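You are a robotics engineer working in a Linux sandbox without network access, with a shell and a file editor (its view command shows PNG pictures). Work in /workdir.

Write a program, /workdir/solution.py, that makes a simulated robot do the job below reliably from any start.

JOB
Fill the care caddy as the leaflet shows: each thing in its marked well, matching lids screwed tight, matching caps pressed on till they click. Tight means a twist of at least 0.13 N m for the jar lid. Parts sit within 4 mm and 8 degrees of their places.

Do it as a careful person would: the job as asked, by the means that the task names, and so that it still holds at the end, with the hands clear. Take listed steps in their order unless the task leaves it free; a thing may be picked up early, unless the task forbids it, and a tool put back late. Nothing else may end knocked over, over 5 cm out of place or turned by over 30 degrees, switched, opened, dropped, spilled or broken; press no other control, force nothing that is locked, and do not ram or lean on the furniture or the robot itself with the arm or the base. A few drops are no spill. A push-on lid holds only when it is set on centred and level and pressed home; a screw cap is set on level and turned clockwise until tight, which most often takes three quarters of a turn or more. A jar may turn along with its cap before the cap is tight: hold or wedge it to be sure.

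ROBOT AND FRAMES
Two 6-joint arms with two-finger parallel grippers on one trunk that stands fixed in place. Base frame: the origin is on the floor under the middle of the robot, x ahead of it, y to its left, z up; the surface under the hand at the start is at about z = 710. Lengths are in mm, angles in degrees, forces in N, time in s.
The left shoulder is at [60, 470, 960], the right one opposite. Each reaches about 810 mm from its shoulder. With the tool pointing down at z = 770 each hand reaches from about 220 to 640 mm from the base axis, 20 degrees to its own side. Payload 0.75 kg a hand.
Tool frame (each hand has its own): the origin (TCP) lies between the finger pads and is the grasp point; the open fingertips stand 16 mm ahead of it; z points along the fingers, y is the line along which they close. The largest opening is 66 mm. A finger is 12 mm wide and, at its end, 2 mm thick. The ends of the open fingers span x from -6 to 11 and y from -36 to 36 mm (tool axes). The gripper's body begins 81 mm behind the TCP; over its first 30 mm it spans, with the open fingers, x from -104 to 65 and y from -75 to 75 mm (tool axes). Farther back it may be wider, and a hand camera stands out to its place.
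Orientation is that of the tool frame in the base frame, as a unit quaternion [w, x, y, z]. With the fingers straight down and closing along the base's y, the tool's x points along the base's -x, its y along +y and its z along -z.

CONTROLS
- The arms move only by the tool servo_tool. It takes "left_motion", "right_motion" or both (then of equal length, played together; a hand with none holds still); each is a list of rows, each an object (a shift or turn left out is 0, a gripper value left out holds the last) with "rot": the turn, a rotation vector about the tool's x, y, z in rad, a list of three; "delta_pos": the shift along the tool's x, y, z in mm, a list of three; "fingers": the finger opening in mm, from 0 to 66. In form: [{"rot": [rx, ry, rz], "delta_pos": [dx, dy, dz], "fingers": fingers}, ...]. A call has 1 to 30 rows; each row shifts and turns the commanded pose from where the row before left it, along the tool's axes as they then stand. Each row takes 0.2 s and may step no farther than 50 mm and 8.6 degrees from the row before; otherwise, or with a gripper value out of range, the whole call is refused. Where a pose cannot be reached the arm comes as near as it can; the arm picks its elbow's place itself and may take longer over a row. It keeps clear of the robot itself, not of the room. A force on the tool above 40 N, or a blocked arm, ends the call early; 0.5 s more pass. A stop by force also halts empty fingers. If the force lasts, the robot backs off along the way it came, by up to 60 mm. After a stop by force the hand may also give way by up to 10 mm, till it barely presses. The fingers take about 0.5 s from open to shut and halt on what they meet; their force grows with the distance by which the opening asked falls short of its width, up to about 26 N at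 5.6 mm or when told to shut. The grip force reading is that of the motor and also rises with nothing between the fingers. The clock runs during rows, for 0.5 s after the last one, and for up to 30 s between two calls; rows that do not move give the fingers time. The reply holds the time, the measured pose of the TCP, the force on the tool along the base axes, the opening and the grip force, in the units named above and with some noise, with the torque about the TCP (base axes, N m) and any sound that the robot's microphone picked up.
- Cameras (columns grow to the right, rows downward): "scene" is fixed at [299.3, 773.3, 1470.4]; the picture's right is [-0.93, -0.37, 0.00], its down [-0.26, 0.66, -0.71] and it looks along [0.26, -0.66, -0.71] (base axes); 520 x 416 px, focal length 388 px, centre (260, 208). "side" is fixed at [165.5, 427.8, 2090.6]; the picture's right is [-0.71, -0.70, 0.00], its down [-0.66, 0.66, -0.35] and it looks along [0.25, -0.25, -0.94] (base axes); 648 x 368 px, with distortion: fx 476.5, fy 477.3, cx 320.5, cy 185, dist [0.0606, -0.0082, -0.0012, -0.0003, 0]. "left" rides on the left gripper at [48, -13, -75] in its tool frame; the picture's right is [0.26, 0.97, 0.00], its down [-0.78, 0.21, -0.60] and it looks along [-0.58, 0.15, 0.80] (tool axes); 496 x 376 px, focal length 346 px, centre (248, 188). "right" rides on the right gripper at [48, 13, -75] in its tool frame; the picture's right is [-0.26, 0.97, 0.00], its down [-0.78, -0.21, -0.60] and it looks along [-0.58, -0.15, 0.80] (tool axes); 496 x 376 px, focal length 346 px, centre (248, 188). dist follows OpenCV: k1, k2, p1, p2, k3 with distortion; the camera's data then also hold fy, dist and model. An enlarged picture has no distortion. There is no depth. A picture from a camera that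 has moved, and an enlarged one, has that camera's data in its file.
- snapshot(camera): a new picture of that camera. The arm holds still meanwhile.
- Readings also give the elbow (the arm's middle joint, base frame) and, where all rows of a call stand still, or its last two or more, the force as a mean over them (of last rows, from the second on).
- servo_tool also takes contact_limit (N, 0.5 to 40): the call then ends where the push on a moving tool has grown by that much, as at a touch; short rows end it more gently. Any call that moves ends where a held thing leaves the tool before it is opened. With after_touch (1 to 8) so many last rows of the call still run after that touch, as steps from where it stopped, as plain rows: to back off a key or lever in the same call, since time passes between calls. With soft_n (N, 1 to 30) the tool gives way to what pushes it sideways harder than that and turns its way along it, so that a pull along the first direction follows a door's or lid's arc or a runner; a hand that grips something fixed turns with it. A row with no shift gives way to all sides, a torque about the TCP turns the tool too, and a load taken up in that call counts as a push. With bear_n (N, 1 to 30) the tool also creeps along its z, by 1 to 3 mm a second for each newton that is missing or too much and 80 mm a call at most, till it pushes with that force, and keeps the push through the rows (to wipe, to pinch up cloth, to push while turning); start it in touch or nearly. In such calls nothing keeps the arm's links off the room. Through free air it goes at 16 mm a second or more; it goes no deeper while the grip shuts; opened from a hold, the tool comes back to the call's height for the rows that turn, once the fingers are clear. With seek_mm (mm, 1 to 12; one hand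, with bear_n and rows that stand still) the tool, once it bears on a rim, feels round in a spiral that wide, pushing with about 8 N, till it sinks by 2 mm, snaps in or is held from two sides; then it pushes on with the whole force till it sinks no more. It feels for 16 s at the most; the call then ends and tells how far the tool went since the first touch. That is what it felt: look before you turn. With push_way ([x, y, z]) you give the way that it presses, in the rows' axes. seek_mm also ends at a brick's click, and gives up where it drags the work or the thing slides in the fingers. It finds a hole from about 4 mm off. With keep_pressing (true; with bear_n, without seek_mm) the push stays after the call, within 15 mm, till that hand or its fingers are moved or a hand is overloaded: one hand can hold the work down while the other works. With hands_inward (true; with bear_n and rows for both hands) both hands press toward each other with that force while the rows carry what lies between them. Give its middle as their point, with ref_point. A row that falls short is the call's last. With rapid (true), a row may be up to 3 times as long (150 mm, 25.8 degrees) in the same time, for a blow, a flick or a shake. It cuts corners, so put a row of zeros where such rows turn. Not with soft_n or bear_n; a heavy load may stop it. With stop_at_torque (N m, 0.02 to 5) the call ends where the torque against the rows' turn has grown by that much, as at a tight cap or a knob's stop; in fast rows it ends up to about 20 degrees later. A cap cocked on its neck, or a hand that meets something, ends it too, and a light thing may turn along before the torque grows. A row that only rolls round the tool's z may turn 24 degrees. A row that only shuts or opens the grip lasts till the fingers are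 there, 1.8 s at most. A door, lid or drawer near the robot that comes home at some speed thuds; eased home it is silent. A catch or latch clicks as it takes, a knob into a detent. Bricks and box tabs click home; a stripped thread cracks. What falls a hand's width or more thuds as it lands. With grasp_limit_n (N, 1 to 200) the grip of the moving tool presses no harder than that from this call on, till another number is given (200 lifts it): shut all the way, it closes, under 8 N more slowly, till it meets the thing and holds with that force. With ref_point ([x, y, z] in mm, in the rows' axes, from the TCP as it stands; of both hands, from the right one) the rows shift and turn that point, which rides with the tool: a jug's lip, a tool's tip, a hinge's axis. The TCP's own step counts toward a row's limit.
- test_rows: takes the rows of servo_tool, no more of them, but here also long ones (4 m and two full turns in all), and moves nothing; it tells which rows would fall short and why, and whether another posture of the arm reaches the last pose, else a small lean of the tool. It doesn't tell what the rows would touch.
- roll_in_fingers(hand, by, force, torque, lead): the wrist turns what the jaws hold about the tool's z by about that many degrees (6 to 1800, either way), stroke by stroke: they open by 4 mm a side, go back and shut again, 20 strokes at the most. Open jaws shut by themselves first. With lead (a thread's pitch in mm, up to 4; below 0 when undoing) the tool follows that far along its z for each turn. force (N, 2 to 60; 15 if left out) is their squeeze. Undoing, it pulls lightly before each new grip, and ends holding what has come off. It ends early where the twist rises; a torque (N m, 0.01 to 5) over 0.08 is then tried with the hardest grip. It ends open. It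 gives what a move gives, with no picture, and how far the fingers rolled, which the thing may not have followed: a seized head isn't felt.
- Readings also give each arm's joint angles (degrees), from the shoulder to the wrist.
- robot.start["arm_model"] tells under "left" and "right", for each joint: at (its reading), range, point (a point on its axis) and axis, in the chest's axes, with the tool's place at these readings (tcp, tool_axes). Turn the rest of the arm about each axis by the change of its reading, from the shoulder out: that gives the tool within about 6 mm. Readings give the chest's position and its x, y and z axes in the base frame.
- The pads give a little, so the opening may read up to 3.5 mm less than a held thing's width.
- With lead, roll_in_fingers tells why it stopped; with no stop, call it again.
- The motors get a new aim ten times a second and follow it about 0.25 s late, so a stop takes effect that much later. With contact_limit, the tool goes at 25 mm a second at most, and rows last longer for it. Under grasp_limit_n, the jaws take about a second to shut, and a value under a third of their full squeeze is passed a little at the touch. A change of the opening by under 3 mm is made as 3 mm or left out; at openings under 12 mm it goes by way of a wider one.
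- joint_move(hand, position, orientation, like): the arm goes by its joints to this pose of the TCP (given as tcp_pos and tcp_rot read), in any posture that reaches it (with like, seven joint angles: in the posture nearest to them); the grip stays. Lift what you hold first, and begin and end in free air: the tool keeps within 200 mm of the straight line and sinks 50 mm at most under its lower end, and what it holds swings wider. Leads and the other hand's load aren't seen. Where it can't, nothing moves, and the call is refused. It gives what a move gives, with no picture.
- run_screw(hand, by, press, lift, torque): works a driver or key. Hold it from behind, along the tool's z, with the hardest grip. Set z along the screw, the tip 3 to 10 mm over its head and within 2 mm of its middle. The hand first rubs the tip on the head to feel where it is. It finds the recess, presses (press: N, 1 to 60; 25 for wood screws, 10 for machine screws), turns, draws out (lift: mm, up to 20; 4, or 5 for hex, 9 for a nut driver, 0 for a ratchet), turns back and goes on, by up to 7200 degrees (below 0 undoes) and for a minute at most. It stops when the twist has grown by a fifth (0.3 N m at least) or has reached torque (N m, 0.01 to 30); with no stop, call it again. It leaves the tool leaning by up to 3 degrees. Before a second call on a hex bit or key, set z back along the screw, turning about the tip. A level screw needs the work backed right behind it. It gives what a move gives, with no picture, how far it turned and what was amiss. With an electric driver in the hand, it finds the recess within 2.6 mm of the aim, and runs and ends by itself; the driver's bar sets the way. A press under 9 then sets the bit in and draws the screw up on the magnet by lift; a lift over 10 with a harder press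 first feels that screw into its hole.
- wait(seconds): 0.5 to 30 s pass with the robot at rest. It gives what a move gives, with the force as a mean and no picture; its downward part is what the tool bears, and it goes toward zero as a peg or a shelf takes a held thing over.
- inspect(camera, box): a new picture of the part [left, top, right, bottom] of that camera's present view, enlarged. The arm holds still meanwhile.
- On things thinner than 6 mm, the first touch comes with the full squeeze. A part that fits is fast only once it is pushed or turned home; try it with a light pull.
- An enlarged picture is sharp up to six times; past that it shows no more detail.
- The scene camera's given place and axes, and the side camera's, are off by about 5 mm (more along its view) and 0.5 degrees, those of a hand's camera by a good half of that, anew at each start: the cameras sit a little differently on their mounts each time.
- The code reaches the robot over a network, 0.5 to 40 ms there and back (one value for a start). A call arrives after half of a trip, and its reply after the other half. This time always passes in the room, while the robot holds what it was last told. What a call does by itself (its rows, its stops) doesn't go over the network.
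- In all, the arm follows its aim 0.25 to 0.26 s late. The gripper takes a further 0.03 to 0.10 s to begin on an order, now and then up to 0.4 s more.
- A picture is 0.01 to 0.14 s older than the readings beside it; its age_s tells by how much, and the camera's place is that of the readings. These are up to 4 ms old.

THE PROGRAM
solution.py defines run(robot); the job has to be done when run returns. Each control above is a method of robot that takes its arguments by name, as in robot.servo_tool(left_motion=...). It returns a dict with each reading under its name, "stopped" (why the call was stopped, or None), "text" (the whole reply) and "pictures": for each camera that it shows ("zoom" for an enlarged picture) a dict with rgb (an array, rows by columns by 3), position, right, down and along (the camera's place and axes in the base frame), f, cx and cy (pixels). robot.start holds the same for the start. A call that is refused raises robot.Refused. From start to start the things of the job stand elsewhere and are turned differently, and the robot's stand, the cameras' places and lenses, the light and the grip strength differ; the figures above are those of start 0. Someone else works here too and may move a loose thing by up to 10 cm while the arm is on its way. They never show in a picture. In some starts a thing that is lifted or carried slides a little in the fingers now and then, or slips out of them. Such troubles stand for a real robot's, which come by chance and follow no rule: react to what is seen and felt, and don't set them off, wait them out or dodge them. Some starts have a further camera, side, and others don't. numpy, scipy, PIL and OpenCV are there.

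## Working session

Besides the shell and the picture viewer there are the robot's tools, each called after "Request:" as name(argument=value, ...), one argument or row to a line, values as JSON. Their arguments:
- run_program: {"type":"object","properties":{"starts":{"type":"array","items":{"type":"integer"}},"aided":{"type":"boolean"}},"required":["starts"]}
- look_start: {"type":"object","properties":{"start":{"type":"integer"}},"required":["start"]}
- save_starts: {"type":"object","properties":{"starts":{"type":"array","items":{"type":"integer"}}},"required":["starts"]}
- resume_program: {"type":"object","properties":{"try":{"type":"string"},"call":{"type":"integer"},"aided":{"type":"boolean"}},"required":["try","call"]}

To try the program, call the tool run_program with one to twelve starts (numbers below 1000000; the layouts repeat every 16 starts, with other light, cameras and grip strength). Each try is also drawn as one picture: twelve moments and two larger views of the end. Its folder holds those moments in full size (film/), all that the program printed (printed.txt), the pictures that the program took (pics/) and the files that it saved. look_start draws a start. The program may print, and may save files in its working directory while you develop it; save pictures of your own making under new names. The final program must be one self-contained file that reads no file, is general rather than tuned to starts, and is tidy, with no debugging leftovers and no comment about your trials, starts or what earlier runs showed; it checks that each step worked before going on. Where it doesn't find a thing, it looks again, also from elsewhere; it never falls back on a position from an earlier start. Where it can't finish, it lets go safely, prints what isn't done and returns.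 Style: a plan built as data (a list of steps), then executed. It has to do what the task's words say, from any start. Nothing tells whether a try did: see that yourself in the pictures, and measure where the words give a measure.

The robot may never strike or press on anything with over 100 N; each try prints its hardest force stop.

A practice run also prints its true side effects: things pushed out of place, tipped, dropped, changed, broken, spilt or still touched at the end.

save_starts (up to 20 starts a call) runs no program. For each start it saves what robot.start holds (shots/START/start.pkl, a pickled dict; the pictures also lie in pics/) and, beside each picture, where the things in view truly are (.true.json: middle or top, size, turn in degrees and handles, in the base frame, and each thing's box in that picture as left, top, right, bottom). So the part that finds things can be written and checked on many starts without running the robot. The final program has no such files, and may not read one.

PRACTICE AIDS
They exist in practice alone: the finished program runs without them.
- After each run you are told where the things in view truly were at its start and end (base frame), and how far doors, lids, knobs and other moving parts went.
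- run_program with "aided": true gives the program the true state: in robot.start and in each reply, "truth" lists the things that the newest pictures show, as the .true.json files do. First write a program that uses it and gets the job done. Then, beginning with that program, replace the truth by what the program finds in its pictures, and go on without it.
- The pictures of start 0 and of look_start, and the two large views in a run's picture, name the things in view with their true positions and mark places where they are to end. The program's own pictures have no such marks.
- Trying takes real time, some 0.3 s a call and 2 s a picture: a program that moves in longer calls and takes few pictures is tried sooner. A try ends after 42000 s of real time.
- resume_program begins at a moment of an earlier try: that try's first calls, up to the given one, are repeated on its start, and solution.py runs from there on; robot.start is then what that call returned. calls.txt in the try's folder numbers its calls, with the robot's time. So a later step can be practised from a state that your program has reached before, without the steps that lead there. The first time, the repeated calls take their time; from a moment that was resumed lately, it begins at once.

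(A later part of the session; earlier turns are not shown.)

```bash
cd /workdir && cat src/6_plan.py src/7_looking.py
```

```text
# ---------------------------------------------------------------- choosing grasps

class Relief:
    """The height of everything on the table, as maps in which things are widened by several margins."""

    MARGINS = (1, 2, 4, 7, 11)
    CORNER, SIZE, FLOOR = np.array([0, -800]), np.array([950, 1750]), 700

    def __init__(self, solids):
        bands = []
        for shape, T in solids:
            rings = apply(T, shape.corners).reshape(len(shape.rings), -1, 3)
            for band in np.concatenate([rings[:-1], rings[1:]], 1):
                hull = cv2.convexHull(np.int32(np.round(band[:, :2] - self.CORNER)))
                bands.append((round(band[:, 2].max() - self.FLOOR), hull))
        self.maps = np.full((len(self.MARGINS), *self.SIZE[::-1]), TABLE - self.FLOOR, np.uint16)
        for height, hull in sorted(bands, key=lambda band: band[0]):
            for heights, margin in zip(self.maps, self.MARGINS):
                cv2.fillConvexPoly(heights, hull, height)
                cv2.polylines(heights, [hull], True, height, 2 * margin)

    def clearance(self, poses, points, above=2.0):
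        """For each pose, the widest margin that its points keep sideways from all they are not above."""
        P = points @ np.swapaxes(poses[..., :3, :3], -1, -2) + poses[..., None, :3, 3]
        x, y = np.moveaxis(np.clip(np.int32(P[..., :2] - self.CORNER + 0.5), 0, self.SIZE - 1), -1, 0)
        clear = (self.maps[:, y, x] + (self.FLOOR + above) < P[..., 2]).all(-1)
        return np.r_[0, self.MARGINS][clear.sum(0)]

    def free_spots(self, radius):
        """Flat free places for setting a part down, spread over the space that both hands reach."""
        heights = self.maps[0, ::4, ::4] + self.FLOOR
        room = sum(4 * cv2.distanceTransform(np.uint8(heights == level), cv2.DIST_L2, 5) for level in (TABLE, MAT))
        y, x = 4 * np.indices(heights.shape) + self.CORNER[::-1, None, None]
        spots = set()
        for anchor in [(280, 0), (330, 0), (380, 0), *product((280, 330), (-70, 70)), *product((330,), (-170, 170, -300, 300, 420))]:
            worth = np.minimum(room, radius + 45) - 0.5 * np.hypot(x - anchor[0], y - anchor[1])
            k = np.argmax(np.where((room > radius + 8) & (x > 255) & (x < 520), worth, -np.inf))
            spots.add((x.flat[k], y.flat[k], heights.flat[k]))
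        return sorted(spots)


PAD = np.array([3.3, 0.0, 8.0])   # the middle of the pads, in the tool frame
TIPS = np.array([[-1.5, 0, 16], [9, 0, 16]])   # the corners of the fingertips
BACK, LOOK = pose([0, 0, -60]), pose([18, 0, -60])   # from a grasp: clear of the part, and with the part in full view
CLOSING = {"x": rot_z(90), "y": np.eye(3), "z": rot_x(90), "Z": rot_x(-90)}
Grasp = namedtuple("Grasp", "tool width cost")   # the tool's pose in the part's frame, and the part's width there
Hop = namedtuple("Hop", "arm grasp spin opening stop")   # stop: where the part is set down, or None for its goal


def grasps_of(shape):
    pad = PAD * [shape is not LID, 1, 1]   # a lid is turned about the wrist's own axis
    return [Grasp(pose(point, CLOSING[axis] @ rot_y(angle)) @ pose(-pad), width, 0.15 * rank)
            for rank, (axis, point, width) in enumerate(shape.grips) for angle in range(0, 360, 5)]


def lean_of(tool):
    return np.degrees(np.arctan2(-tool[..., 2, 0], -tool[..., 2, 2]))


class Planner:
    """Finds the next hop that takes a part toward a target: straight there, or by way of a free spot."""

    HOP_COST = 4.0

    def __init__(self, world, arms, thing, solids=None):
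        self.world, self.arms, self.thing, self.shape = world, arms, thing, thing.shape
        self.relief = Relief(world.furniture() + (solids or world.solids([thing])))
        self.grasps = grasps_of(self.shape)

    def costs(self, arm, T, grasps, gaps):
        """For each grasp of the part at pose T: its least cost, and the part's spin and the opening for it."""
        tools = T @ self.shape.spins[:, None] @ np.array([grasp.tool for grasp in grasps])
        lean, slant = lean_of(tools), np.abs(tools[..., 2, 1])
        cost, opening = np.full(lean.shape, np.inf), np.zeros(lean.shape)
        spin, which = np.nonzero((lean > -47) & (lean < 63) & (slant < 0.45))
        tools = tools[spin, which]
        back = tools[:, None] @ np.array([*(blend(np.eye(4), BACK, share) for share in (0, 0.3, 0.6, 1)), LOOK])
        raised = tools + (pose(45 * UP) - np.eye(4))
        q, room = arm.joints_for(np.stack([tools, back[:, -2], back[:, -1], raised], 1))
        smooth = np.ptp(q, axis=1).max(1) < 45
        base = (np.array([grasp.cost for grasp in grasps])[which] + 3 * slant[spin, which]
                + (lean[spin, which] / (25 if self.shape is LID else 45)) ** 2
                + 6 / np.maximum(room.min(1), 0.1) + (q[:, 0, 3] / 70) ** 2 + (q[:, 0, 5] / 170) ** 2)
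        widths = np.array([grasp.width for grasp in grasps])[which]
        usable = smooth & (room.min(1) > 2)
        for width, gap in product(set(widths[usable]), gaps):
            these = usable & (widths == width)
            wide = min(width + 2 * gap, OPEN)
            margin = np.minimum(self.relief.clearance(back[these], hand_points(wide)).min(1), (wide - width) / 2)
            total = np.where(margin > 0, base[these] + 6 / np.maximum(margin, 1) ** 1.3, np.inf)
            at = spin[these], which[these]
            opening[at] = np.where(total < cost[at], wide, opening[at])
            cost[at] = np.minimum(cost[at], total)
        best, every = cost.argmin(0), np.arange(len(grasps))
        return cost[best, every], best, opening[best, every]

    def table(self, T, gaps):
        """The costs of all grasps, for one arm after the other."""
        return [np.concatenate(x) for x in zip(*(self.costs(arm, T, self.grasps, gaps) for arm in self.arms))]

    def stops(self, ways):
        """Poses in which the part may be set down on its way, with what each costs."""
        spots = self.relief.free_spots(norm(self.shape.half[:2]) if len(ways) == 1 else norm(self.shape.half))
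        return [(self.shape.lying(rot_z(yaw) @ rest, spot, spot[2]), 0.0 if rest[2, 2] > 0.9 else 1.0)
                for spot in spots for rest, period in ways for yaw in range(0, max(period, 1), 30)]

    @cached_property
    def picking(self):
        return self.table(self.thing.T, (10, 6, 3.5))

    @cached_property
    def placing(self):
        return self.table(self.world.goal(self.thing), (3.5,))[0]

    @cached_property
    def detours(self):
        """The stops, what it costs to set the part down at each with each grasp, and to go on from each."""
        ways = self.shape.rests()
        stops = self.stops(ways[:1] if self.thing.T[2, 2] > 0.7 else ways[:2 if len(ways) == 3 else 3])
        there = np.array([self.table(S, (7,))[0] + extra for S, extra in stops])
        onward = self.placing
        for _ in range(3):
            remaining = self.HOP_COST + (there + onward).min(1)
            onward = np.minimum(self.placing, (there + remaining[:, None]).min(0))
        return [S for S, _ in stops], there, remaining

    def cheapest(self, targets, costs):
        """The best hop to one of the targets, given the costs from there on for each grasp; or None."""
        picking, spins, openings = self.picking
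        total = picking + np.array(costs)
        if np.isinf(total.min()):
            return None
        target, k = np.unravel_index(total.argmin(), total.shape)
        arm, grasp = self.arms[k // len(self.grasps)], self.grasps[k % len(self.grasps)]
        self.total = total.min()  #dbg
        return Hop(arm, grasp, self.shape.spins[spins[k]], openings[k], targets[target])

    def next_hop(self):
        """The first hop of the cheapest way from where the part is to its goal, or None."""
        if (self.picking[0] + self.placing).min() < 2 * self.HOP_COST:
            return self.cheapest([None], [self.placing])
        stops, there, remaining = self.detours
        return self.cheapest([None, *stops], [self.placing, *(there + remaining[:, None])])

    def hop_aside(self):
        """The best hop to a spot where the part is in nobody's way, or None."""
        stops, there, remaining = self.detours
        places = np.array(stops)[:, :2, 3]
        extra = np.minimum(remaining, 20) + 8 * np.exp(-((places[:, 1] - self.world.caddy[1, 3]) / 200) ** 2)
        extra[norm(places - self.thing.middle[:2]) < 100] = np.inf
        return self.cheapest(stops, there + extra[:, None])

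    def aimed(self, arm, grasp, stop):
        """The cost of setting the part down at the stop or its goal with this grasp, and the best spin for that."""
        cost, spin, _ = self.costs(arm, self.world.goal(self.thing) if stop is None else stop, [grasp], (3.5,))
        return cost[0], self.shape.spins[spin[0]]

    def best_stop(self, arm, grasp):
        """The best place for setting the part down with a grasp that was not planned."""
        stops, _, remaining = self.detours
        costs = [self.aimed(arm, grasp, stop)[0] + min(rest, 99) for stop, rest in zip(stops, remaining)]
        if np.isinf(min(costs)):
            raise Trouble("there is no place to set it down")
        return stops[np.argmin(costs)]

    def stroke(self, arm, grasp):
        """The angles of the longest clockwise stroke through which this grasp can turn a lid on its jar."""
        angles, T = np.arange(0, 720, 5), shifted(self.world.goal(self.thing), 2 * UP)
        tools = np.array([T @ pose(R=rot_z(-angle)) @ grasp.tool for angle in angles])
        q, room = arm.joints_for(tools)
        above = arm.joints_for(tools @ LOOK)
        good = (room > 3) & (above[1] > 2) & (np.abs(above[0] - q).max(1) < 45) & (np.abs(q[:, 3]) < 75)
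        good &= self.relief.clearance(tools, hand_points(grasp.width + 10)) >= 4
        good[1:] &= np.abs(np.diff(q, axis=0)).max(1) < 15
        run = max(np.split(angles, np.flatnonzero(~good)), key=len)[1:]
        spare = max(len(run) - 49, 0) // 2
        return run[spare:len(run) - spare]

    def best_stroke(self):
        """The arm, grasp and angles with which a lid is best turned further."""
        def worth(arm, grasp, angles):
            return min(len(angles), 30) - 0.4 * abs(lean_of(grasp.tool)) - 10 * grasp.cost

        grasps = [grasp for grasp in self.grasps if -15 < lean_of(grasp.tool) < 55 and grasp.tool[2, 1] == 0]
        options = [(arm, grasp, self.stroke(arm, grasp)) for arm in self.arms for grasp in grasps]
        options = [option for option in options if len(option[2]) > 6]
        if not options:
            raise Trouble("no hand can turn it")
        return max(options, key=lambda option: worth(*option))

    def best_push(self):
        """The arm and tool pose with which the fingertips best press on the top of the part at its goal."""
        k, goal = self.placing.argmin(), self.world.goal(self.thing)
        if np.isinf(self.placing[k]):
            raise Trouble("no hand can press on it")
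        arm, grasp = self.arms[k // len(self.grasps)], self.grasps[k % len(self.grasps)]
        R = (goal @ self.aimed(arm, grasp, None)[1] @ grasp.tool)[:3, :3]
        tip = TIPS[np.argmin(TIPS @ R[2])]
        return arm, pose(apply(goal, self.shape.height * UP) - R @ tip, R), tip


def best_hook(world, arms, way):
    """The arm and tool pose with which shut fingers best draw the caddy that way by an empty well."""
    relief, options = Relief(world.furniture() + world.solids([CADDY])), []
    for thing, arm, lean in product(world.things.values(), arms, (0, 10, 20)):
        if thing.well and not thing.placed and thing.shape.half[1] > 13:
            well = world.goal(thing)
            spare = ((thing.shape.half[:2] - 12) / (np.abs(unit(way) @ well[:3, :2]) + 0.01)).min()
            tip = apply(well, (WELL_DEPTH - 10) * UP) + spare * unit(way)   # close to the wall that it is to pull
            R = pointing(heading(tip - arm.shoulder), lean)
            tool = pose(tip - R @ TIPS.mean(0), R)
            path = np.array([shifted(tool, share * way + rise * UP) for share in (0, 0.5, 1) for rise in (0, 45)])
            if arm.joints_for(path)[1].min() > 4 and relief.clearance(path, hand_points(0)).min() >= 7:
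                options.append((abs(np.cross(tip - world.caddy[:3, 3], unit(way))[2]) + lean / 2, arm, tool))
    if not options:
        raise Trouble("no hand can draw the caddy")
    return min(options, key=lambda option: option[0])[1:]
# ---------------------------------------------------------------- moving about and looking

SEARCH_ORDER = [name for word in ("bottle", "jar", "lid", "cap", "red", "blue", "medium", "soft", "eraser", "white",
                                  "stiff", "black") for name in PARTS if word in name.split()]   # plainest first
SURVEY_ROWS = {"left": (0, 150, 300, 450, 600), "right": (-50, -200, -350, -480)}


class Scout:
    """Takes the hands safely from place to place and finds things with their cameras."""

    def __init__(self, robot):
        self.robot = robot
        self.arms = [Arm(robot, "left"), Arm(robot, "right")]
        self.calibration = Calibration(self.arms)
        self.world = World(self.calibration)
        self.caddy_lost = True

    def travel(self, arm, goal, fingers=None):
        """Go to these joint readings by the lowest way that keeps clear of everything."""
        if self.world.mat is None:
            return arm.go(np.linspace(arm.q, goal, 9)[1:], 35, fingers=fingers)
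        relief = Relief(self.world.furniture() + self.world.solids([arm.load]))
        points = hand_points(max(arm.width, fingers or 0))
        if arm.load:
            points = np.r_[points, apply(arm.grip, arm.load.shape.corners)]
        best = (-1, None)
        for height, back in product((0, 780, 810, 840, 870, 900, 940), (0, 48)):
            ends = [arm.raised(q, max(height - arm.tool_at(q)[2, 3], 0), back) for q in (arm.q, goal)]
            across = np.linspace(*ends, 3 + int(np.abs(ends[1] - ends[0]).max() / 1.5))
            margin = relief.clearance(np.array([arm.tool_at(q) for q in across]), points, 14).min()
            if margin > best[0]:
                best = (margin, [*np.linspace(arm.q, ends[0], 4)[1:], *across[1:], *np.linspace(ends[1], goal, 4)[1:]])
            if margin == Relief.MARGINS[-1]:
                break
        log('travel', arm.side, height, back, best[0])  #dbg
        arm.go(best[1], 26 if arm.load else 35, fingers=fingers)

    def park(self, arm):
        goal = arm.solve(pose([230, -480 * arm.sign, 990], pointing(0)))
        if np.abs(goal - arm.q).max() > 5:
            self.travel(arm, goal, None if arm.load else OPEN)

    def withdraw(self):
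        for arm in sorted(self.arms, key=lambda arm: abs(arm.tool[1, 3])):
            self.park(arm)

    def take_turn(self, arm):
        """The other arm makes room for this one."""
        self.park(self.arms[1 - self.arms.index(arm)])

    def look(self, arm):
        arm.rest()
        view = View(self.robot.snapshot(camera=arm.side)["pictures"][arm.side], arm)
        if arm.load:
            arm.load.T = view.tool @ arm.grip
        return view

    def look_from(self, arm, q):
        self.take_turn(arm)
        self.travel(arm, q, OPEN)
        return self.look(arm)

    @staticmethod
    def viewpoints(arm, point, distances, leans, swings):
        """Joint readings, well above the table, at which the camera has the point in its free view."""
        for distance, lean, swing in product(distances, leans, swings):
            R = pointing(heading(point - arm.shoulder) + swing, lean)
            T = pose(point - R @ apply(arm.mount, distance * unit([0, -0.17, 1])), R)
            q = arm.solve(T, 5)
            if T[2, 3] > 860 and T[0, 3] < 570 and q is not None and q[2] > 30:
                yield q

    # At the start

    def find_caddy(self):
        """Search for the caddy from above, with a hand that is free."""
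        best = (0, None, None)
        free = [arm for arm in self.arms if not arm.load]
        for arm, y in product(free, (50, -70, 170)):
            q = next(self.viewpoints(arm, [500, y, CADDY_TOP], [350], range(-20, 50, 5), [0]), None)
            if q is not None:
                view = self.look_from(arm, q)
                score, T = self.calibration.top.search(view, pose([510, y, CADDY_TOP]), 160, range(0, 360, 6))
                best = max(best, (score, T, view), key=lambda found: found[0])
            if best[0] > 200 or (best[0] > 100 and y == 170):
                break
        if best[0] < 60:
            raise Trouble("the caddy was not found")
        self.calibration.restart(best[1])
        self.world.track_caddy(best[2])
        self.caddy_lost = False

    def calibrate(self, arm):
        """Look at the caddy from the places that tell most about this arm's errors."""
        calibration, views = self.calibration, []
        for k in range(12):
            spots, distances = ([0], (350, 410)) if len(views) < 2 else ((-80, 80), (200, 270, 340))
            options = [q for u in spots for q in self.viewpoints(
                arm, apply(calibration.caddy, [u, 0, 0]), distances, range(-25, 41, 10), range(-60, 61, 20) if k else [0])]
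            worth = [calibration.worth(arm, q) if k else arm.tool_at(q)[2, 3] for q in options]
            view = self.look_from(arm, options[np.argsort(worth)[len(views) - k - 1]])
            if self.world.track_caddy(view):
                views.append(view)
            if len(views) == 8:
                break
        if len(views) < 5:
            raise Trouble(f"the {arm.side} arm could not be calibrated")
        calibration.balance(views[1])
        return views

    def survey(self, arm):
        """Pictures of this arm's side of the table."""
        views = []
        for row, y in enumerate(SURVEY_ROWS[arm.side]):
            for x in (280, 440, 590)[::1 if row % 2 else -1]:
                q = next(self.viewpoints(arm, [x, y, MAT], (370, 340), range(-25, 30, 5), (0, 20, -20)), None)
                if q is not None:
                    views.append(self.look_from(arm, q))
                    self.world.track_caddy(views[-1])
        return views

    def take_stock(self):
        self.withdraw()
        self.find_caddy()
        views, wide = [], []
        for arm in self.arms:
            views += self.calibrate(arm)
            wide += self.survey(arm)
        for view in views + wide:
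            view.place()
        self.world.find_mat(wide)
        for name in SEARCH_ORDER:
            if not self.find(self.world.things[name], views + wide, (450, 70), (260, 620), 0.12):
                self.world.things[name].lose()

    # Finding parts

    def find(self, thing, views, around, radius, least, anywhere=False):
        """Search the views for the part, lying in any way; returns whether it was found."""
        best = (least, None)
        for on_caddy, (rank, way) in product((False, True)[:1 + anywhere], enumerate(thing.shape.rests())):
            score, T = self.world.search(thing, views, around, radius, way, on_caddy)
            best = max(best, (score - 0.02 * rank, T), key=lambda found: found[0])
            if best[0] > 0.3 and not anywhere:
                break
        thing.T = best[1]
        log('find', thing.name, round(best[0], 2), None if thing.T is None else thing.middle, None if thing.T is None else thing.T[2, :3])  #dbg
        if thing.T is not None and anywhere: draw(self.world, thing, thing.T, self.world.best_views(views, thing.middle, 1)[0], 'found')  #dbg
        return thing.T is not None

    def views_of(self, place, arms, swings):
        """Pictures of a place from above, from several sides."""
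        views = []
        for arm, swing in product(arms, swings):
            q = next(self.viewpoints(arm, place, (380, 340, 300), range(-15, 45, 5), (swing, swing / 2, 0)), None)
            if q is not None:
                views.append(self.look_from(arm, q))
                self.watch_caddy(views[-1])
        return views

    def look_for(self, thing):
        """Look anew for a part that is lost: around its last place, at its goal, and then everywhere."""
        place, goal = np.r_[thing.near[:2], MAT], self.world.goal(thing)[:3, 3]
        arm = min(self.arms, key=lambda arm: norm(place - arm.shoulder))
        views = self.views_of(place, [arm], (-25, 25))
        if views and norm((goal - place)[:2]) < 80 and self.world.shows_in_place(thing, views) > 0.32:
            thing.T, thing.placed = self.world.goal(thing), True
        elif not (views and self.find(thing, views, place, 140, 0.22, True)):
            views += [view for arm in self.arms for view in self.survey(arm)]
            self.find(thing, views, (450, 70), (260, 620), 0.12, True)
        thing.sought = True

    def look_for_lost(self):
        for thing in self.world.things.values():
            if thing.T is None and not thing.sought:
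                self.look_for(thing)

    def confirm(self, thing, view):
        """Refit a resting part to a close view, or else count it as lost."""
        self.watch_caddy(view)
        T = min(self.world.refit(thing, view) @ thing.shape.spins, key=lambda like: norm((like - thing.T)[:3, :3].ravel()))
        log('check', thing.name, self.world.shows(thing, T, [view]), self.world.last, (T - thing.T)[:3, 3], np.degrees(rot_vector(T[:3, :3] @ thing.T[:3, :3].T)))  #dbg
        draw(self.world, thing, T, view, 'check')  #dbg
        if self.world.shows(thing, T, [view]) < 0.2:
            thing.lose()
            raise Trouble(f"the {thing.name} is not where it was")
        thing.T = T

    def watch_caddy(self, view):
        if self.world.track_caddy(view) is False:
            self.caddy_lost = True
```

```bash
cd /workdir && cat src/8_job.py
```

```text
# ---------------------------------------------------------------- handling the parts

# The offsets that are tried, in turn, where a part does not go in.
AIMS = [np.zeros(3)] * 3 + [rot_z(135 * k) @ [1.5 + k / 7, 0, 0] for k in range(8)]


class Handler(Scout):
    """Takes parts up, carries them and puts them down."""

    def approach(self, thing, aside):
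        """Bring a hand before the part, till what it sees there bears out the grasp; returns the hop."""
        for _ in range(6):
            if self.caddy_lost:
                self.find_caddy()
            planner = Planner(self.world, self.arms, thing)
            hop = planner.hop_aside() if aside else planner.next_hop()
            if hop is None and aside:
                break
            if hop is None:
                self.set_aside(self.hindrance(thing))
                continue
            arm, tool = hop.arm, thing.T @ hop.spin @ hop.grasp.tool
            log('hop', thing.name, arm.side, 'lean', lean_of(tool), 'open', hop.opening, None if hop.stop is None else hop.stop[:3, 3], planner.total)  #dbg
            self.take_turn(arm)
            self.travel(arm, arm.reach(tool @ LOOK), hop.opening)
            self.confirm(thing, self.look(arm))
            if alike(tool, thing.T @ hop.spin @ hop.grasp.tool, 5, 6):
                return hop
        raise Trouble(f"no hand can take the {thing.name}")

    def hindrance(self, thing):
        """The neighbour that keeps the hands from the part or its goal, and can itself be moved."""
        world, places = self.world, np.array([thing.middle, self.world.goal(thing)[:3, 3]])
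        gaps = {other: norm((places - other.middle)[:, :2]).min() for other in world.loose() if other is not thing}
        near = [other for other in sorted(gaps, key=gaps.get)[:4]
                if gaps[other] < 150 and Planner(world, self.arms, other).hop_aside()]
        if not near:
            raise Trouble("no hand can take it there")
        return next((other for other in near
                     if Planner(world, self.arms, thing, world.solids([thing, other])).next_hop()), near[0])

    @staticmethod
    def go_round(arm, tool):
        """From before a grasp, go in; returns whether the fingers got there without bearing on anything."""
        for start, allowed in ((60, 2.8), (28, 3.5), (28, 5.0)):
            arm.slide([tool @ pose(-start * UP), tool @ pose(-14 * UP)])
            for k, back in enumerate((9, 5, 2, 0, 0, 0)):
                if arm.force[2] > 12:
                    return False
                if k > 3 and norm(arm.miss(tool, PAD)) < 2.2:
                    break
                aim = tool @ pose(-back * UP)
                arm.steer(aim, PAD, arm.miss(aim, PAD)[2])
                log('      in', arm.miss(aim, PAD), arm.force[2])  #dbg
            log('at grasp', arm.miss(tool, PAD), arm.force[2])  #dbg
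            if norm(arm.miss(tool, PAD)) < allowed:
                return True
        return False

    def close_on(self, arm, tool, width, opening):
        """From before a grasp, go in and shut the fingers on something of that width."""
        if not self.go_round(arm, tool):
            self.let_go(arm, opening)
            raise Trouble("the fingers did not get round it")
        arm.set_fingers(0)
        arm.rest()
        log('closed', arm.width, width, arm.squeeze, arm.miss(tool, PAD))  #dbg
        if not -4.5 < arm.width - width < 0.5:
            self.let_go(arm, opening)
            raise Trouble("the fingers missed it")

    def pick(self, thing, aside=False):
        """Take the part up; returns the arm that holds it."""
        hop = self.approach(thing, aside)
        arm, T = hop.arm, thing.T @ hop.spin
        self.close_on(arm, T @ hop.grasp.tool, hop.grasp.width, hop.opening)
        view, grip = self.look(arm), inverse(arm.tool) @ T
        grip[1, 3] = inverse(hop.grasp.tool)[1, 3]   # the fingers centre it
        thing.T = self.world.fit_held(thing, view.tool @ grip, view, 2, thing.tilt_doubt)
        arm.load, arm.grip, arm.hop = thing, inverse(view.tool) @ thing.T, hop
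        log('grip', self.world.shows(thing, thing.T, [view]), 'foot', (arm.grip - grip)[:3, 3], 'turn', np.degrees(rot_vector(arm.grip[:3, :3] @ grip[:3, :3].T)), 'w', arm.width)  #dbg
        draw(self.world, thing, thing.T, view, 'grip')  #dbg
        arm.lift(40)
        return arm

    def check_grip(self, arm):
        """Look at how the part sits in the hand, and at the caddy."""
        view, thing = self.look(arm), arm.load
        if arm.has_lost_load:
            raise Trouble("it has slipped out")
        thing.T = self.world.search_held(thing, thing.T, view)
        grip = inverse(view.tool) @ thing.T  #dbg
        log('grip', self.world.shows(thing, thing.T, [view]), 'foot', (grip - arm.grip)[:3, 3], 'turn', np.degrees(rot_vector(grip[:3, :3] @ arm.grip[:3, :3].T)), 'w', arm.width)  #dbg
        draw(self.world, thing, thing.T, view, 'grip')  #dbg
        arm.grip = inverse(view.tool) @ thing.T
        self.watch_caddy(view)

    @staticmethod
    def let_go(arm, opening):
        arm.ease()
        if arm.load:
            arm.load.T, arm.load = arm.tool @ arm.grip, None
        arm.set_fingers(opening)
        arm.forget_lag()
        arm.slide([arm.tool @ BACK, arm.tool @ LOOK])

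    def carry(self, arm, give_up=False):
        """Bring the held part over its goal or, if the grasp does not serve for that, over a free spot.

        Returns the pose in which it is to be set down, and whether that is its goal.
        """
        thing, (_, grasp, _, _, stop) = arm.load, arm.hop
        for _ in range(4):
            if self.caddy_lost:
                self.find_caddy()
            planner = Planner(self.world, self.arms, thing)
            if not alike(grasp.tool, inverse(arm.grip), 3.5, 4):
                grasp = grasp._replace(tool=inverse(arm.grip))
            if give_up or np.isinf(planner.aimed(arm, grasp, stop)[0]):
                stop = planner.best_stop(arm, grasp)
            spin = planner.aimed(arm, grasp, stop)[1]
            if thing.shape is LID and stop is None:
                spin = next((pose(R=rot_z(-angle)) for angle in planner.stroke(arm, grasp)), spin)
            aim, grip = (self.world.goal(thing) if stop is None else stop) @ spin, arm.grip
            self.take_turn(arm)
            self.travel(arm, arm.reach(shifted(aim @ grasp.tool, 45 * UP)))
            self.calibration.loosen(0.4, 0.1)
            self.check_grip(arm)
            if not self.caddy_lost and alike(grip, arm.grip, 4, 4):
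                return (self.world.goal(thing) if stop is None else stop) @ spin, stop is None
        raise Trouble("it keeps shifting in the fingers")

    def set_down(self, arm, T):
        thing, tool = arm.load, T @ inverse(arm.grip)
        arm.slide([shifted(tool, 14 * UP)])
        arm.sink(tool, apply(arm.grip, thing.shape.middle), -10, 2.5)
        trace('set down', arm, T)  #dbg
        self.let_go(arm, arm.hop.grasp.width + 14)
        thing.T = shifted(T, (thing.middle - apply(T, thing.shape.middle)) * [1, 1, 0])
        self.confirm(thing, self.look(arm))

    def set_aside(self, thing):
        arm = self.pick(thing, aside=True)
        self.set_down(arm, self.carry(arm)[0])

    def put(self, thing, rim, home):
        """Take the part to its goal, by way of free spots where need be; returns the arm and the tool's due pose."""
        for _ in range(7):
            arm = self.pick(thing)
            T, arrived = self.carry(arm)
            if arrived:
                tool = self.lower(arm, inverse(self.world.goal(thing)) @ T, rim, home)
                arm.load, thing.placed, thing.T = None, True, self.world.goal(thing)
                return arm, tool
            self.set_down(arm, T)
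        raise Trouble("it did not get there")

    def lower(self, arm, spin, rim, home):
        """Lower the held part past a rim at that height over its goal, till it rests no higher than home."""
        for offset in AIMS:
            T = self.world.goal(arm.load) @ spin  #dbg
            tool, foot = shifted(self.world.goal(arm.load) @ spin, offset) @ inverse(arm.grip), arm.grip[:3, 3]
            arm.slide([shifted(tool, (rim + 14) * UP)])
            for push in (3.5, 3.0):
                if arm.sink(tool, foot, -8, push) and arm.miss(tool, foot)[2] > home:
                    arm.steer(tool, foot, 0)
                if arm.miss(tool, foot)[2] <= home:
                    trace('lowered', arm, T)  #dbg
                    return tool
            trace('stuck', arm, T)  #dbg
            arm.ease()
            arm.slide([shifted(tool, (rim + 22) * UP)])
            self.calibration.loosen(1.5, 0.4)
            self.check_grip(arm)
            if self.caddy_lost or angle_between(arm.load.T[:3, 2], UP) > 6:
                break
        raise Trouble("it does not go in")

    def release(self, arm, thing):
        """Let the part go at its goal and see that it sits there."""
        self.let_go(arm, arm.width + 9)
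        self.calibration.loosen(1.5, 0.4)
        view = self.look(arm)
        self.watch_caddy(view)
        if self.world.shows_in_place(thing, [view]) < 0.32:
            thing.lose()
            raise Trouble("it does not sit in its place")

    def push_home(self, thing, limit):
        """Press on the top of a part at its goal with the fingertips; returns how far over its goal it ends."""
        arm, tool, tip = Planner(self.world, self.arms, thing).best_push()
        self.take_turn(arm)
        self.travel(arm, arm.reach(shifted(tool, 30 * UP)), 8)
        arm.slide([shifted(tool, 16 * UP)])
        arm.sink(tool, tip, -8)
        arm.press(tool, tip, -7, limit)
        height = arm.miss(tool, tip)[2]
        log('pushed', thing.name, height, arm.force, arm.clicked)  #dbg
        arm.ease()
        arm.lift(40)
        return height

    def recover(self):
        """After trouble: note what has been dropped, get the hands out of the clutter and empty them."""
        for arm in self.arms:
            arm.rest()
            if arm.load:
                arm.load.T = arm.tool @ arm.grip
            if arm.has_lost_load:
                arm.load.lose()
                arm.load = None
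            if arm.tool[2, 3] < 850:
                arm.ease()
                if not arm.load and arm.squeeze > 5:
                    arm.set_fingers(arm.width + 10)
                arm.lift(50)
        for arm in self.arms:
            if arm.load:
                self.check_grip(arm)
                self.set_down(arm, self.carry(arm, give_up=True)[0])


# ---------------------------------------------------------------- the job

STIFF = 0.2               # growth of the twist at which a quick stroke ends, in N m
FIRM, TIGHT = 0.38, 0.5   # twists as read, of which up to 0.3 N m is the arm's own friction
DRAW = np.array([-50.0, 0, 0])   # the way of the fingers when they draw the caddy; it follows by less


class Job(Handler):
    """The kinds of step, and the working through of a plan."""

    troubled = drawn = False

    def seat(self, thing):
        """Put a part into its well."""
        short = True
        if not thing.placed:
            arm, tool = self.put(thing, WELL_DEPTH, WELL_DEPTH / 2)
            short = arm.miss(tool, arm.grip[:3, 3])[2] > 3
            self.release(arm, thing)
        if short and self.push_home(thing, 10) > 4:
            thing.placed = False
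            raise Trouble("it is stuck in its well")

    def screw_on(self, lid):
        """Set a lid on its jar and turn it, stroke by stroke, till it has proved tight in several grips."""
        if not lid.placed:
            arm, _ = self.put(lid, THREAD_RISE + 3.5, THREAD_RISE + 2.5)
            angles = Planner(self.world, self.arms, lid).stroke(arm, arm.hop.grasp)
            self.turn(arm, (arm.tool @ arm.grip)[:3, 3], max(5 * len(angles) - 5, 30), 3)
            self.release(arm, lid)
        turned, proofs = 0, 0
        while turned < 1000:
            if self.caddy_lost:
                self.find_caddy()
            arm, grasp, angles = Planner(self.world, self.arms, lid).best_stroke()
            log('stroke', arm.side, lean_of(grasp.tool), np.ptp(angles))  #dbg
            grasp = pose(2.5 * UP, rot_z(-angles[0])) @ grasp.tool
            self.take_turn(arm)
            self.travel(arm, arm.reach(lid.T @ grasp @ LOOK), 50)
            self.watch_caddy(self.look(arm))
            if self.caddy_lost:
                raise Trouble("the caddy has moved")
            self.close_on(arm, lid.T @ grasp, 38, 50)
            angle, tight = self.turn(arm, lid.T[:3, 3], np.ptp(angles), 0)
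            self.release(arm, lid)
            turned += max(angle, 20)
            proofs = (proofs * (angle < 40) + 1) * tight
            if proofs >= (2 if turned > 270 else 3):
                return
        lid.placed = False
        raise Trouble("its thread does not take")

    @staticmethod
    def turn(arm, axis, angle, drop):
        """Turn a gripped lid clockwise along its thread; returns how far it went and whether it is tight there."""
        start = arm.tool

        def went():
            return (20 - heading((arm.tool[:3, :3] @ start[:3, :3].T)[:, 0])) % 360 - 20

        def route(step, last):
            tools = (pose(axis - (drop + THREAD_PITCH * part / 360) * UP, rot_z(-part)) @ pose(-axis) @ start
                     for part in np.arange(went() + step, last, step))
            return list(takewhile(lambda q: q is not None, (arm.solve(tool, -2) for tool in tools)))

        for _ in range(8):
            ahead = route(5, angle + 2)
            if not ahead or arm.follow(arm.paced(ahead, 8), free=False, stop_at_torque=STIFF):
                break
            if "torque" not in arm.stopped:
                raise Trouble(f"the {arm.side} arm was stopped: {arm.stopped}")
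            twists = []
            log('   stiff at', went())  #dbg
            for q in route(1.5, angle + 8)[:12]:
                arm.follow([q], free=False)
                twists.append(arm.moment[2])
                if twists[-1] > TIGHT or (len(twists) == 12 and np.mean(twists[-4:]) > FIRM):
                    log('turned', went(), 'of', angle, 'TIGHT', np.array(twists), 'F', arm.force, 'off', apply(arm.tool @ inverse(start), axis) - axis, arm.width)  #dbg
                    return went(), True
            log('   twists', np.array(twists))  #dbg
        log('turned', went(), 'of', angle, 'M', arm.moment, 'F', arm.force, 'off', apply(arm.tool @ inverse(start), axis) - axis, arm.width)  #dbg
        return went(), False

    def press_on(self, cap):
        """Set a cap on its bottle and press it till it clicks."""
        if not cap.placed:
            arm, tool = self.put(cap, 20, 4.5)
            arm.press(tool, arm.grip[:3, 3], -3, 16)
            self.release(arm, cap)
        for limit in (29, 34):
            if not self.clicked:
                self.push_home(cap, limit)
        if not self.clicked:
            cap.placed = False
            raise Trouble("it did not click")

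    @property
    def clicked(self):
        return any(arm.clicked for arm in self.arms)

    def make_room(self, plan):
        """Draw the caddy nearer if a well is hard to reach, and move out what the filled caddy would box in."""
        world = self.world
        things = [world.things[step.part] for step in plan]

        def later(thing):
            return Planner(world, self.arms, thing, world.filled(things[:things.index(thing)]))

        if not self.drawn and any(later(thing).placing.min() > 7 for thing in things):
            self.draw_caddy()
        for thing in world.loose():
            if later(thing).picking[0].min() > 6:
                self.set_aside(thing)

    def draw_caddy(self):
        """Clear the caddy's way, hook the shut fingers into an empty well and draw it toward the robot."""
        for thing in self.world.loose() * 2:
            corners = apply(inverse(shifted(self.world.caddy, DRAW)) @ thing.T, thing.shape.corners)
            if CADDY.distance(corners * [1, 1, 0] + CADDY.middle).min() < 10:
                self.set_aside(thing)
        arm, tool = best_hook(self.world, self.arms, DRAW)
        self.take_turn(arm)
        self.travel(arm, arm.reach(shifted(tool, 45 * UP)), 0)
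        arm.slide([shifted(tool, 22 * UP)])
        if arm.sink(tool, TIPS.mean(0), 0, 5):
            raise Trouble("the fingers did not enter the well")
        self.drawn = self.caddy_lost = True
        arm.slide([shifted(tool, DRAW)], 4)
        log('drawn', arm.miss(tool, TIPS.mean(0)), arm.force, self.calibration.place)  #dbg
        arm.slide([shifted(tool, 0.9 * DRAW), shifted(tool, 0.9 * DRAW + 45 * UP)])
        self.find_caddy()

    def review(self):
        """Look the caddy over from above; a part that is plainly not in its place counts as lost."""
        views = self.views_of(self.calibration.caddy[:3, 3], self.arms, (-25, 25))
        covered = {thing.host for thing in self.world.things.values() if thing.placed}
        for thing in self.world.things.values():
            if thing.placed and thing.name not in covered and self.world.shows_in_place(thing, views) < 0.12:
                thing.lose()

    def attempt(self, what, action, *arguments):
        """Try an action, and after trouble try again; returns whether it worked."""
        for _ in range(6):
            try:
                if self.troubled:
                    self.recover()
                    self.troubled = False
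                self.look_for_lost()
                action(*arguments)
                return True
            except Exception as trouble:   # whatever went wrong, the hands must still be made safe
                print(f"{what}: {trouble}")
                if not isinstance(trouble, Trouble): import traceback; log('TROUBLE', traceback.format_exc())  #dbg
                log('TROUBLE', what, trouble)  #dbg
                self.troubled = True
        return False

    def carry_out(self, step):
        def act():
            if thing.T is None:
                raise Trouble("it is nowhere to be seen")
            step.action(self, thing)
            thing.done = True

        thing = self.world.things[step.part]
        if not thing.done and (not thing.host or self.world.things[thing.host].done):
            save(self, step.part)  #dbg
            thing.sought = False
            for arm in self.arms:
                arm.clicked = False
            self.attempt(step.part, act)

    def work(self, plan):
        self.attempt("making room", self.make_room, plan)
        for _ in range(2):
            if self.undone:
                for step in plan:
                    self.carry_out(step)
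                self.attempt("looking it over", self.review)

    @property
    def undone(self):
        return [name for name, thing in self.world.things.items() if not thing.done]


Step = namedtuple("Step", "action part")
PLAN = [
    *(Step(Job.seat, f"{colour} jar") for colour in ("purple", "teal", "yellow")),
    *(Step(Job.screw_on, f"{colour} lid") for colour in ("purple", "teal", "yellow")),
    *(Step(Job.seat, f"{kind} brush") for kind in ("soft", "medium", "stiff")),
    Step(Job.seat, "suede eraser"),
    *(Step(Job.seat, f"{colour} dauber") for colour in ("white", "black", "red", "blue")),
    *(Step(Job.seat, f"{kind} bottle") for kind in ("cleaner", "protector", "freshener")),
    *(Step(Job.press_on, f"{colour} cap") for colour in ("green", "orange", "pink")),
]


def run(robot):
    job = Job(robot)
    if job.attempt("taking stock", job.take_stock):
        job.work(PLAN)
    job.attempt("withdrawing", job.withdraw)
    print("Not done: " + ", ".join(job.undone) if job.undone else "The caddy is filled.")
```

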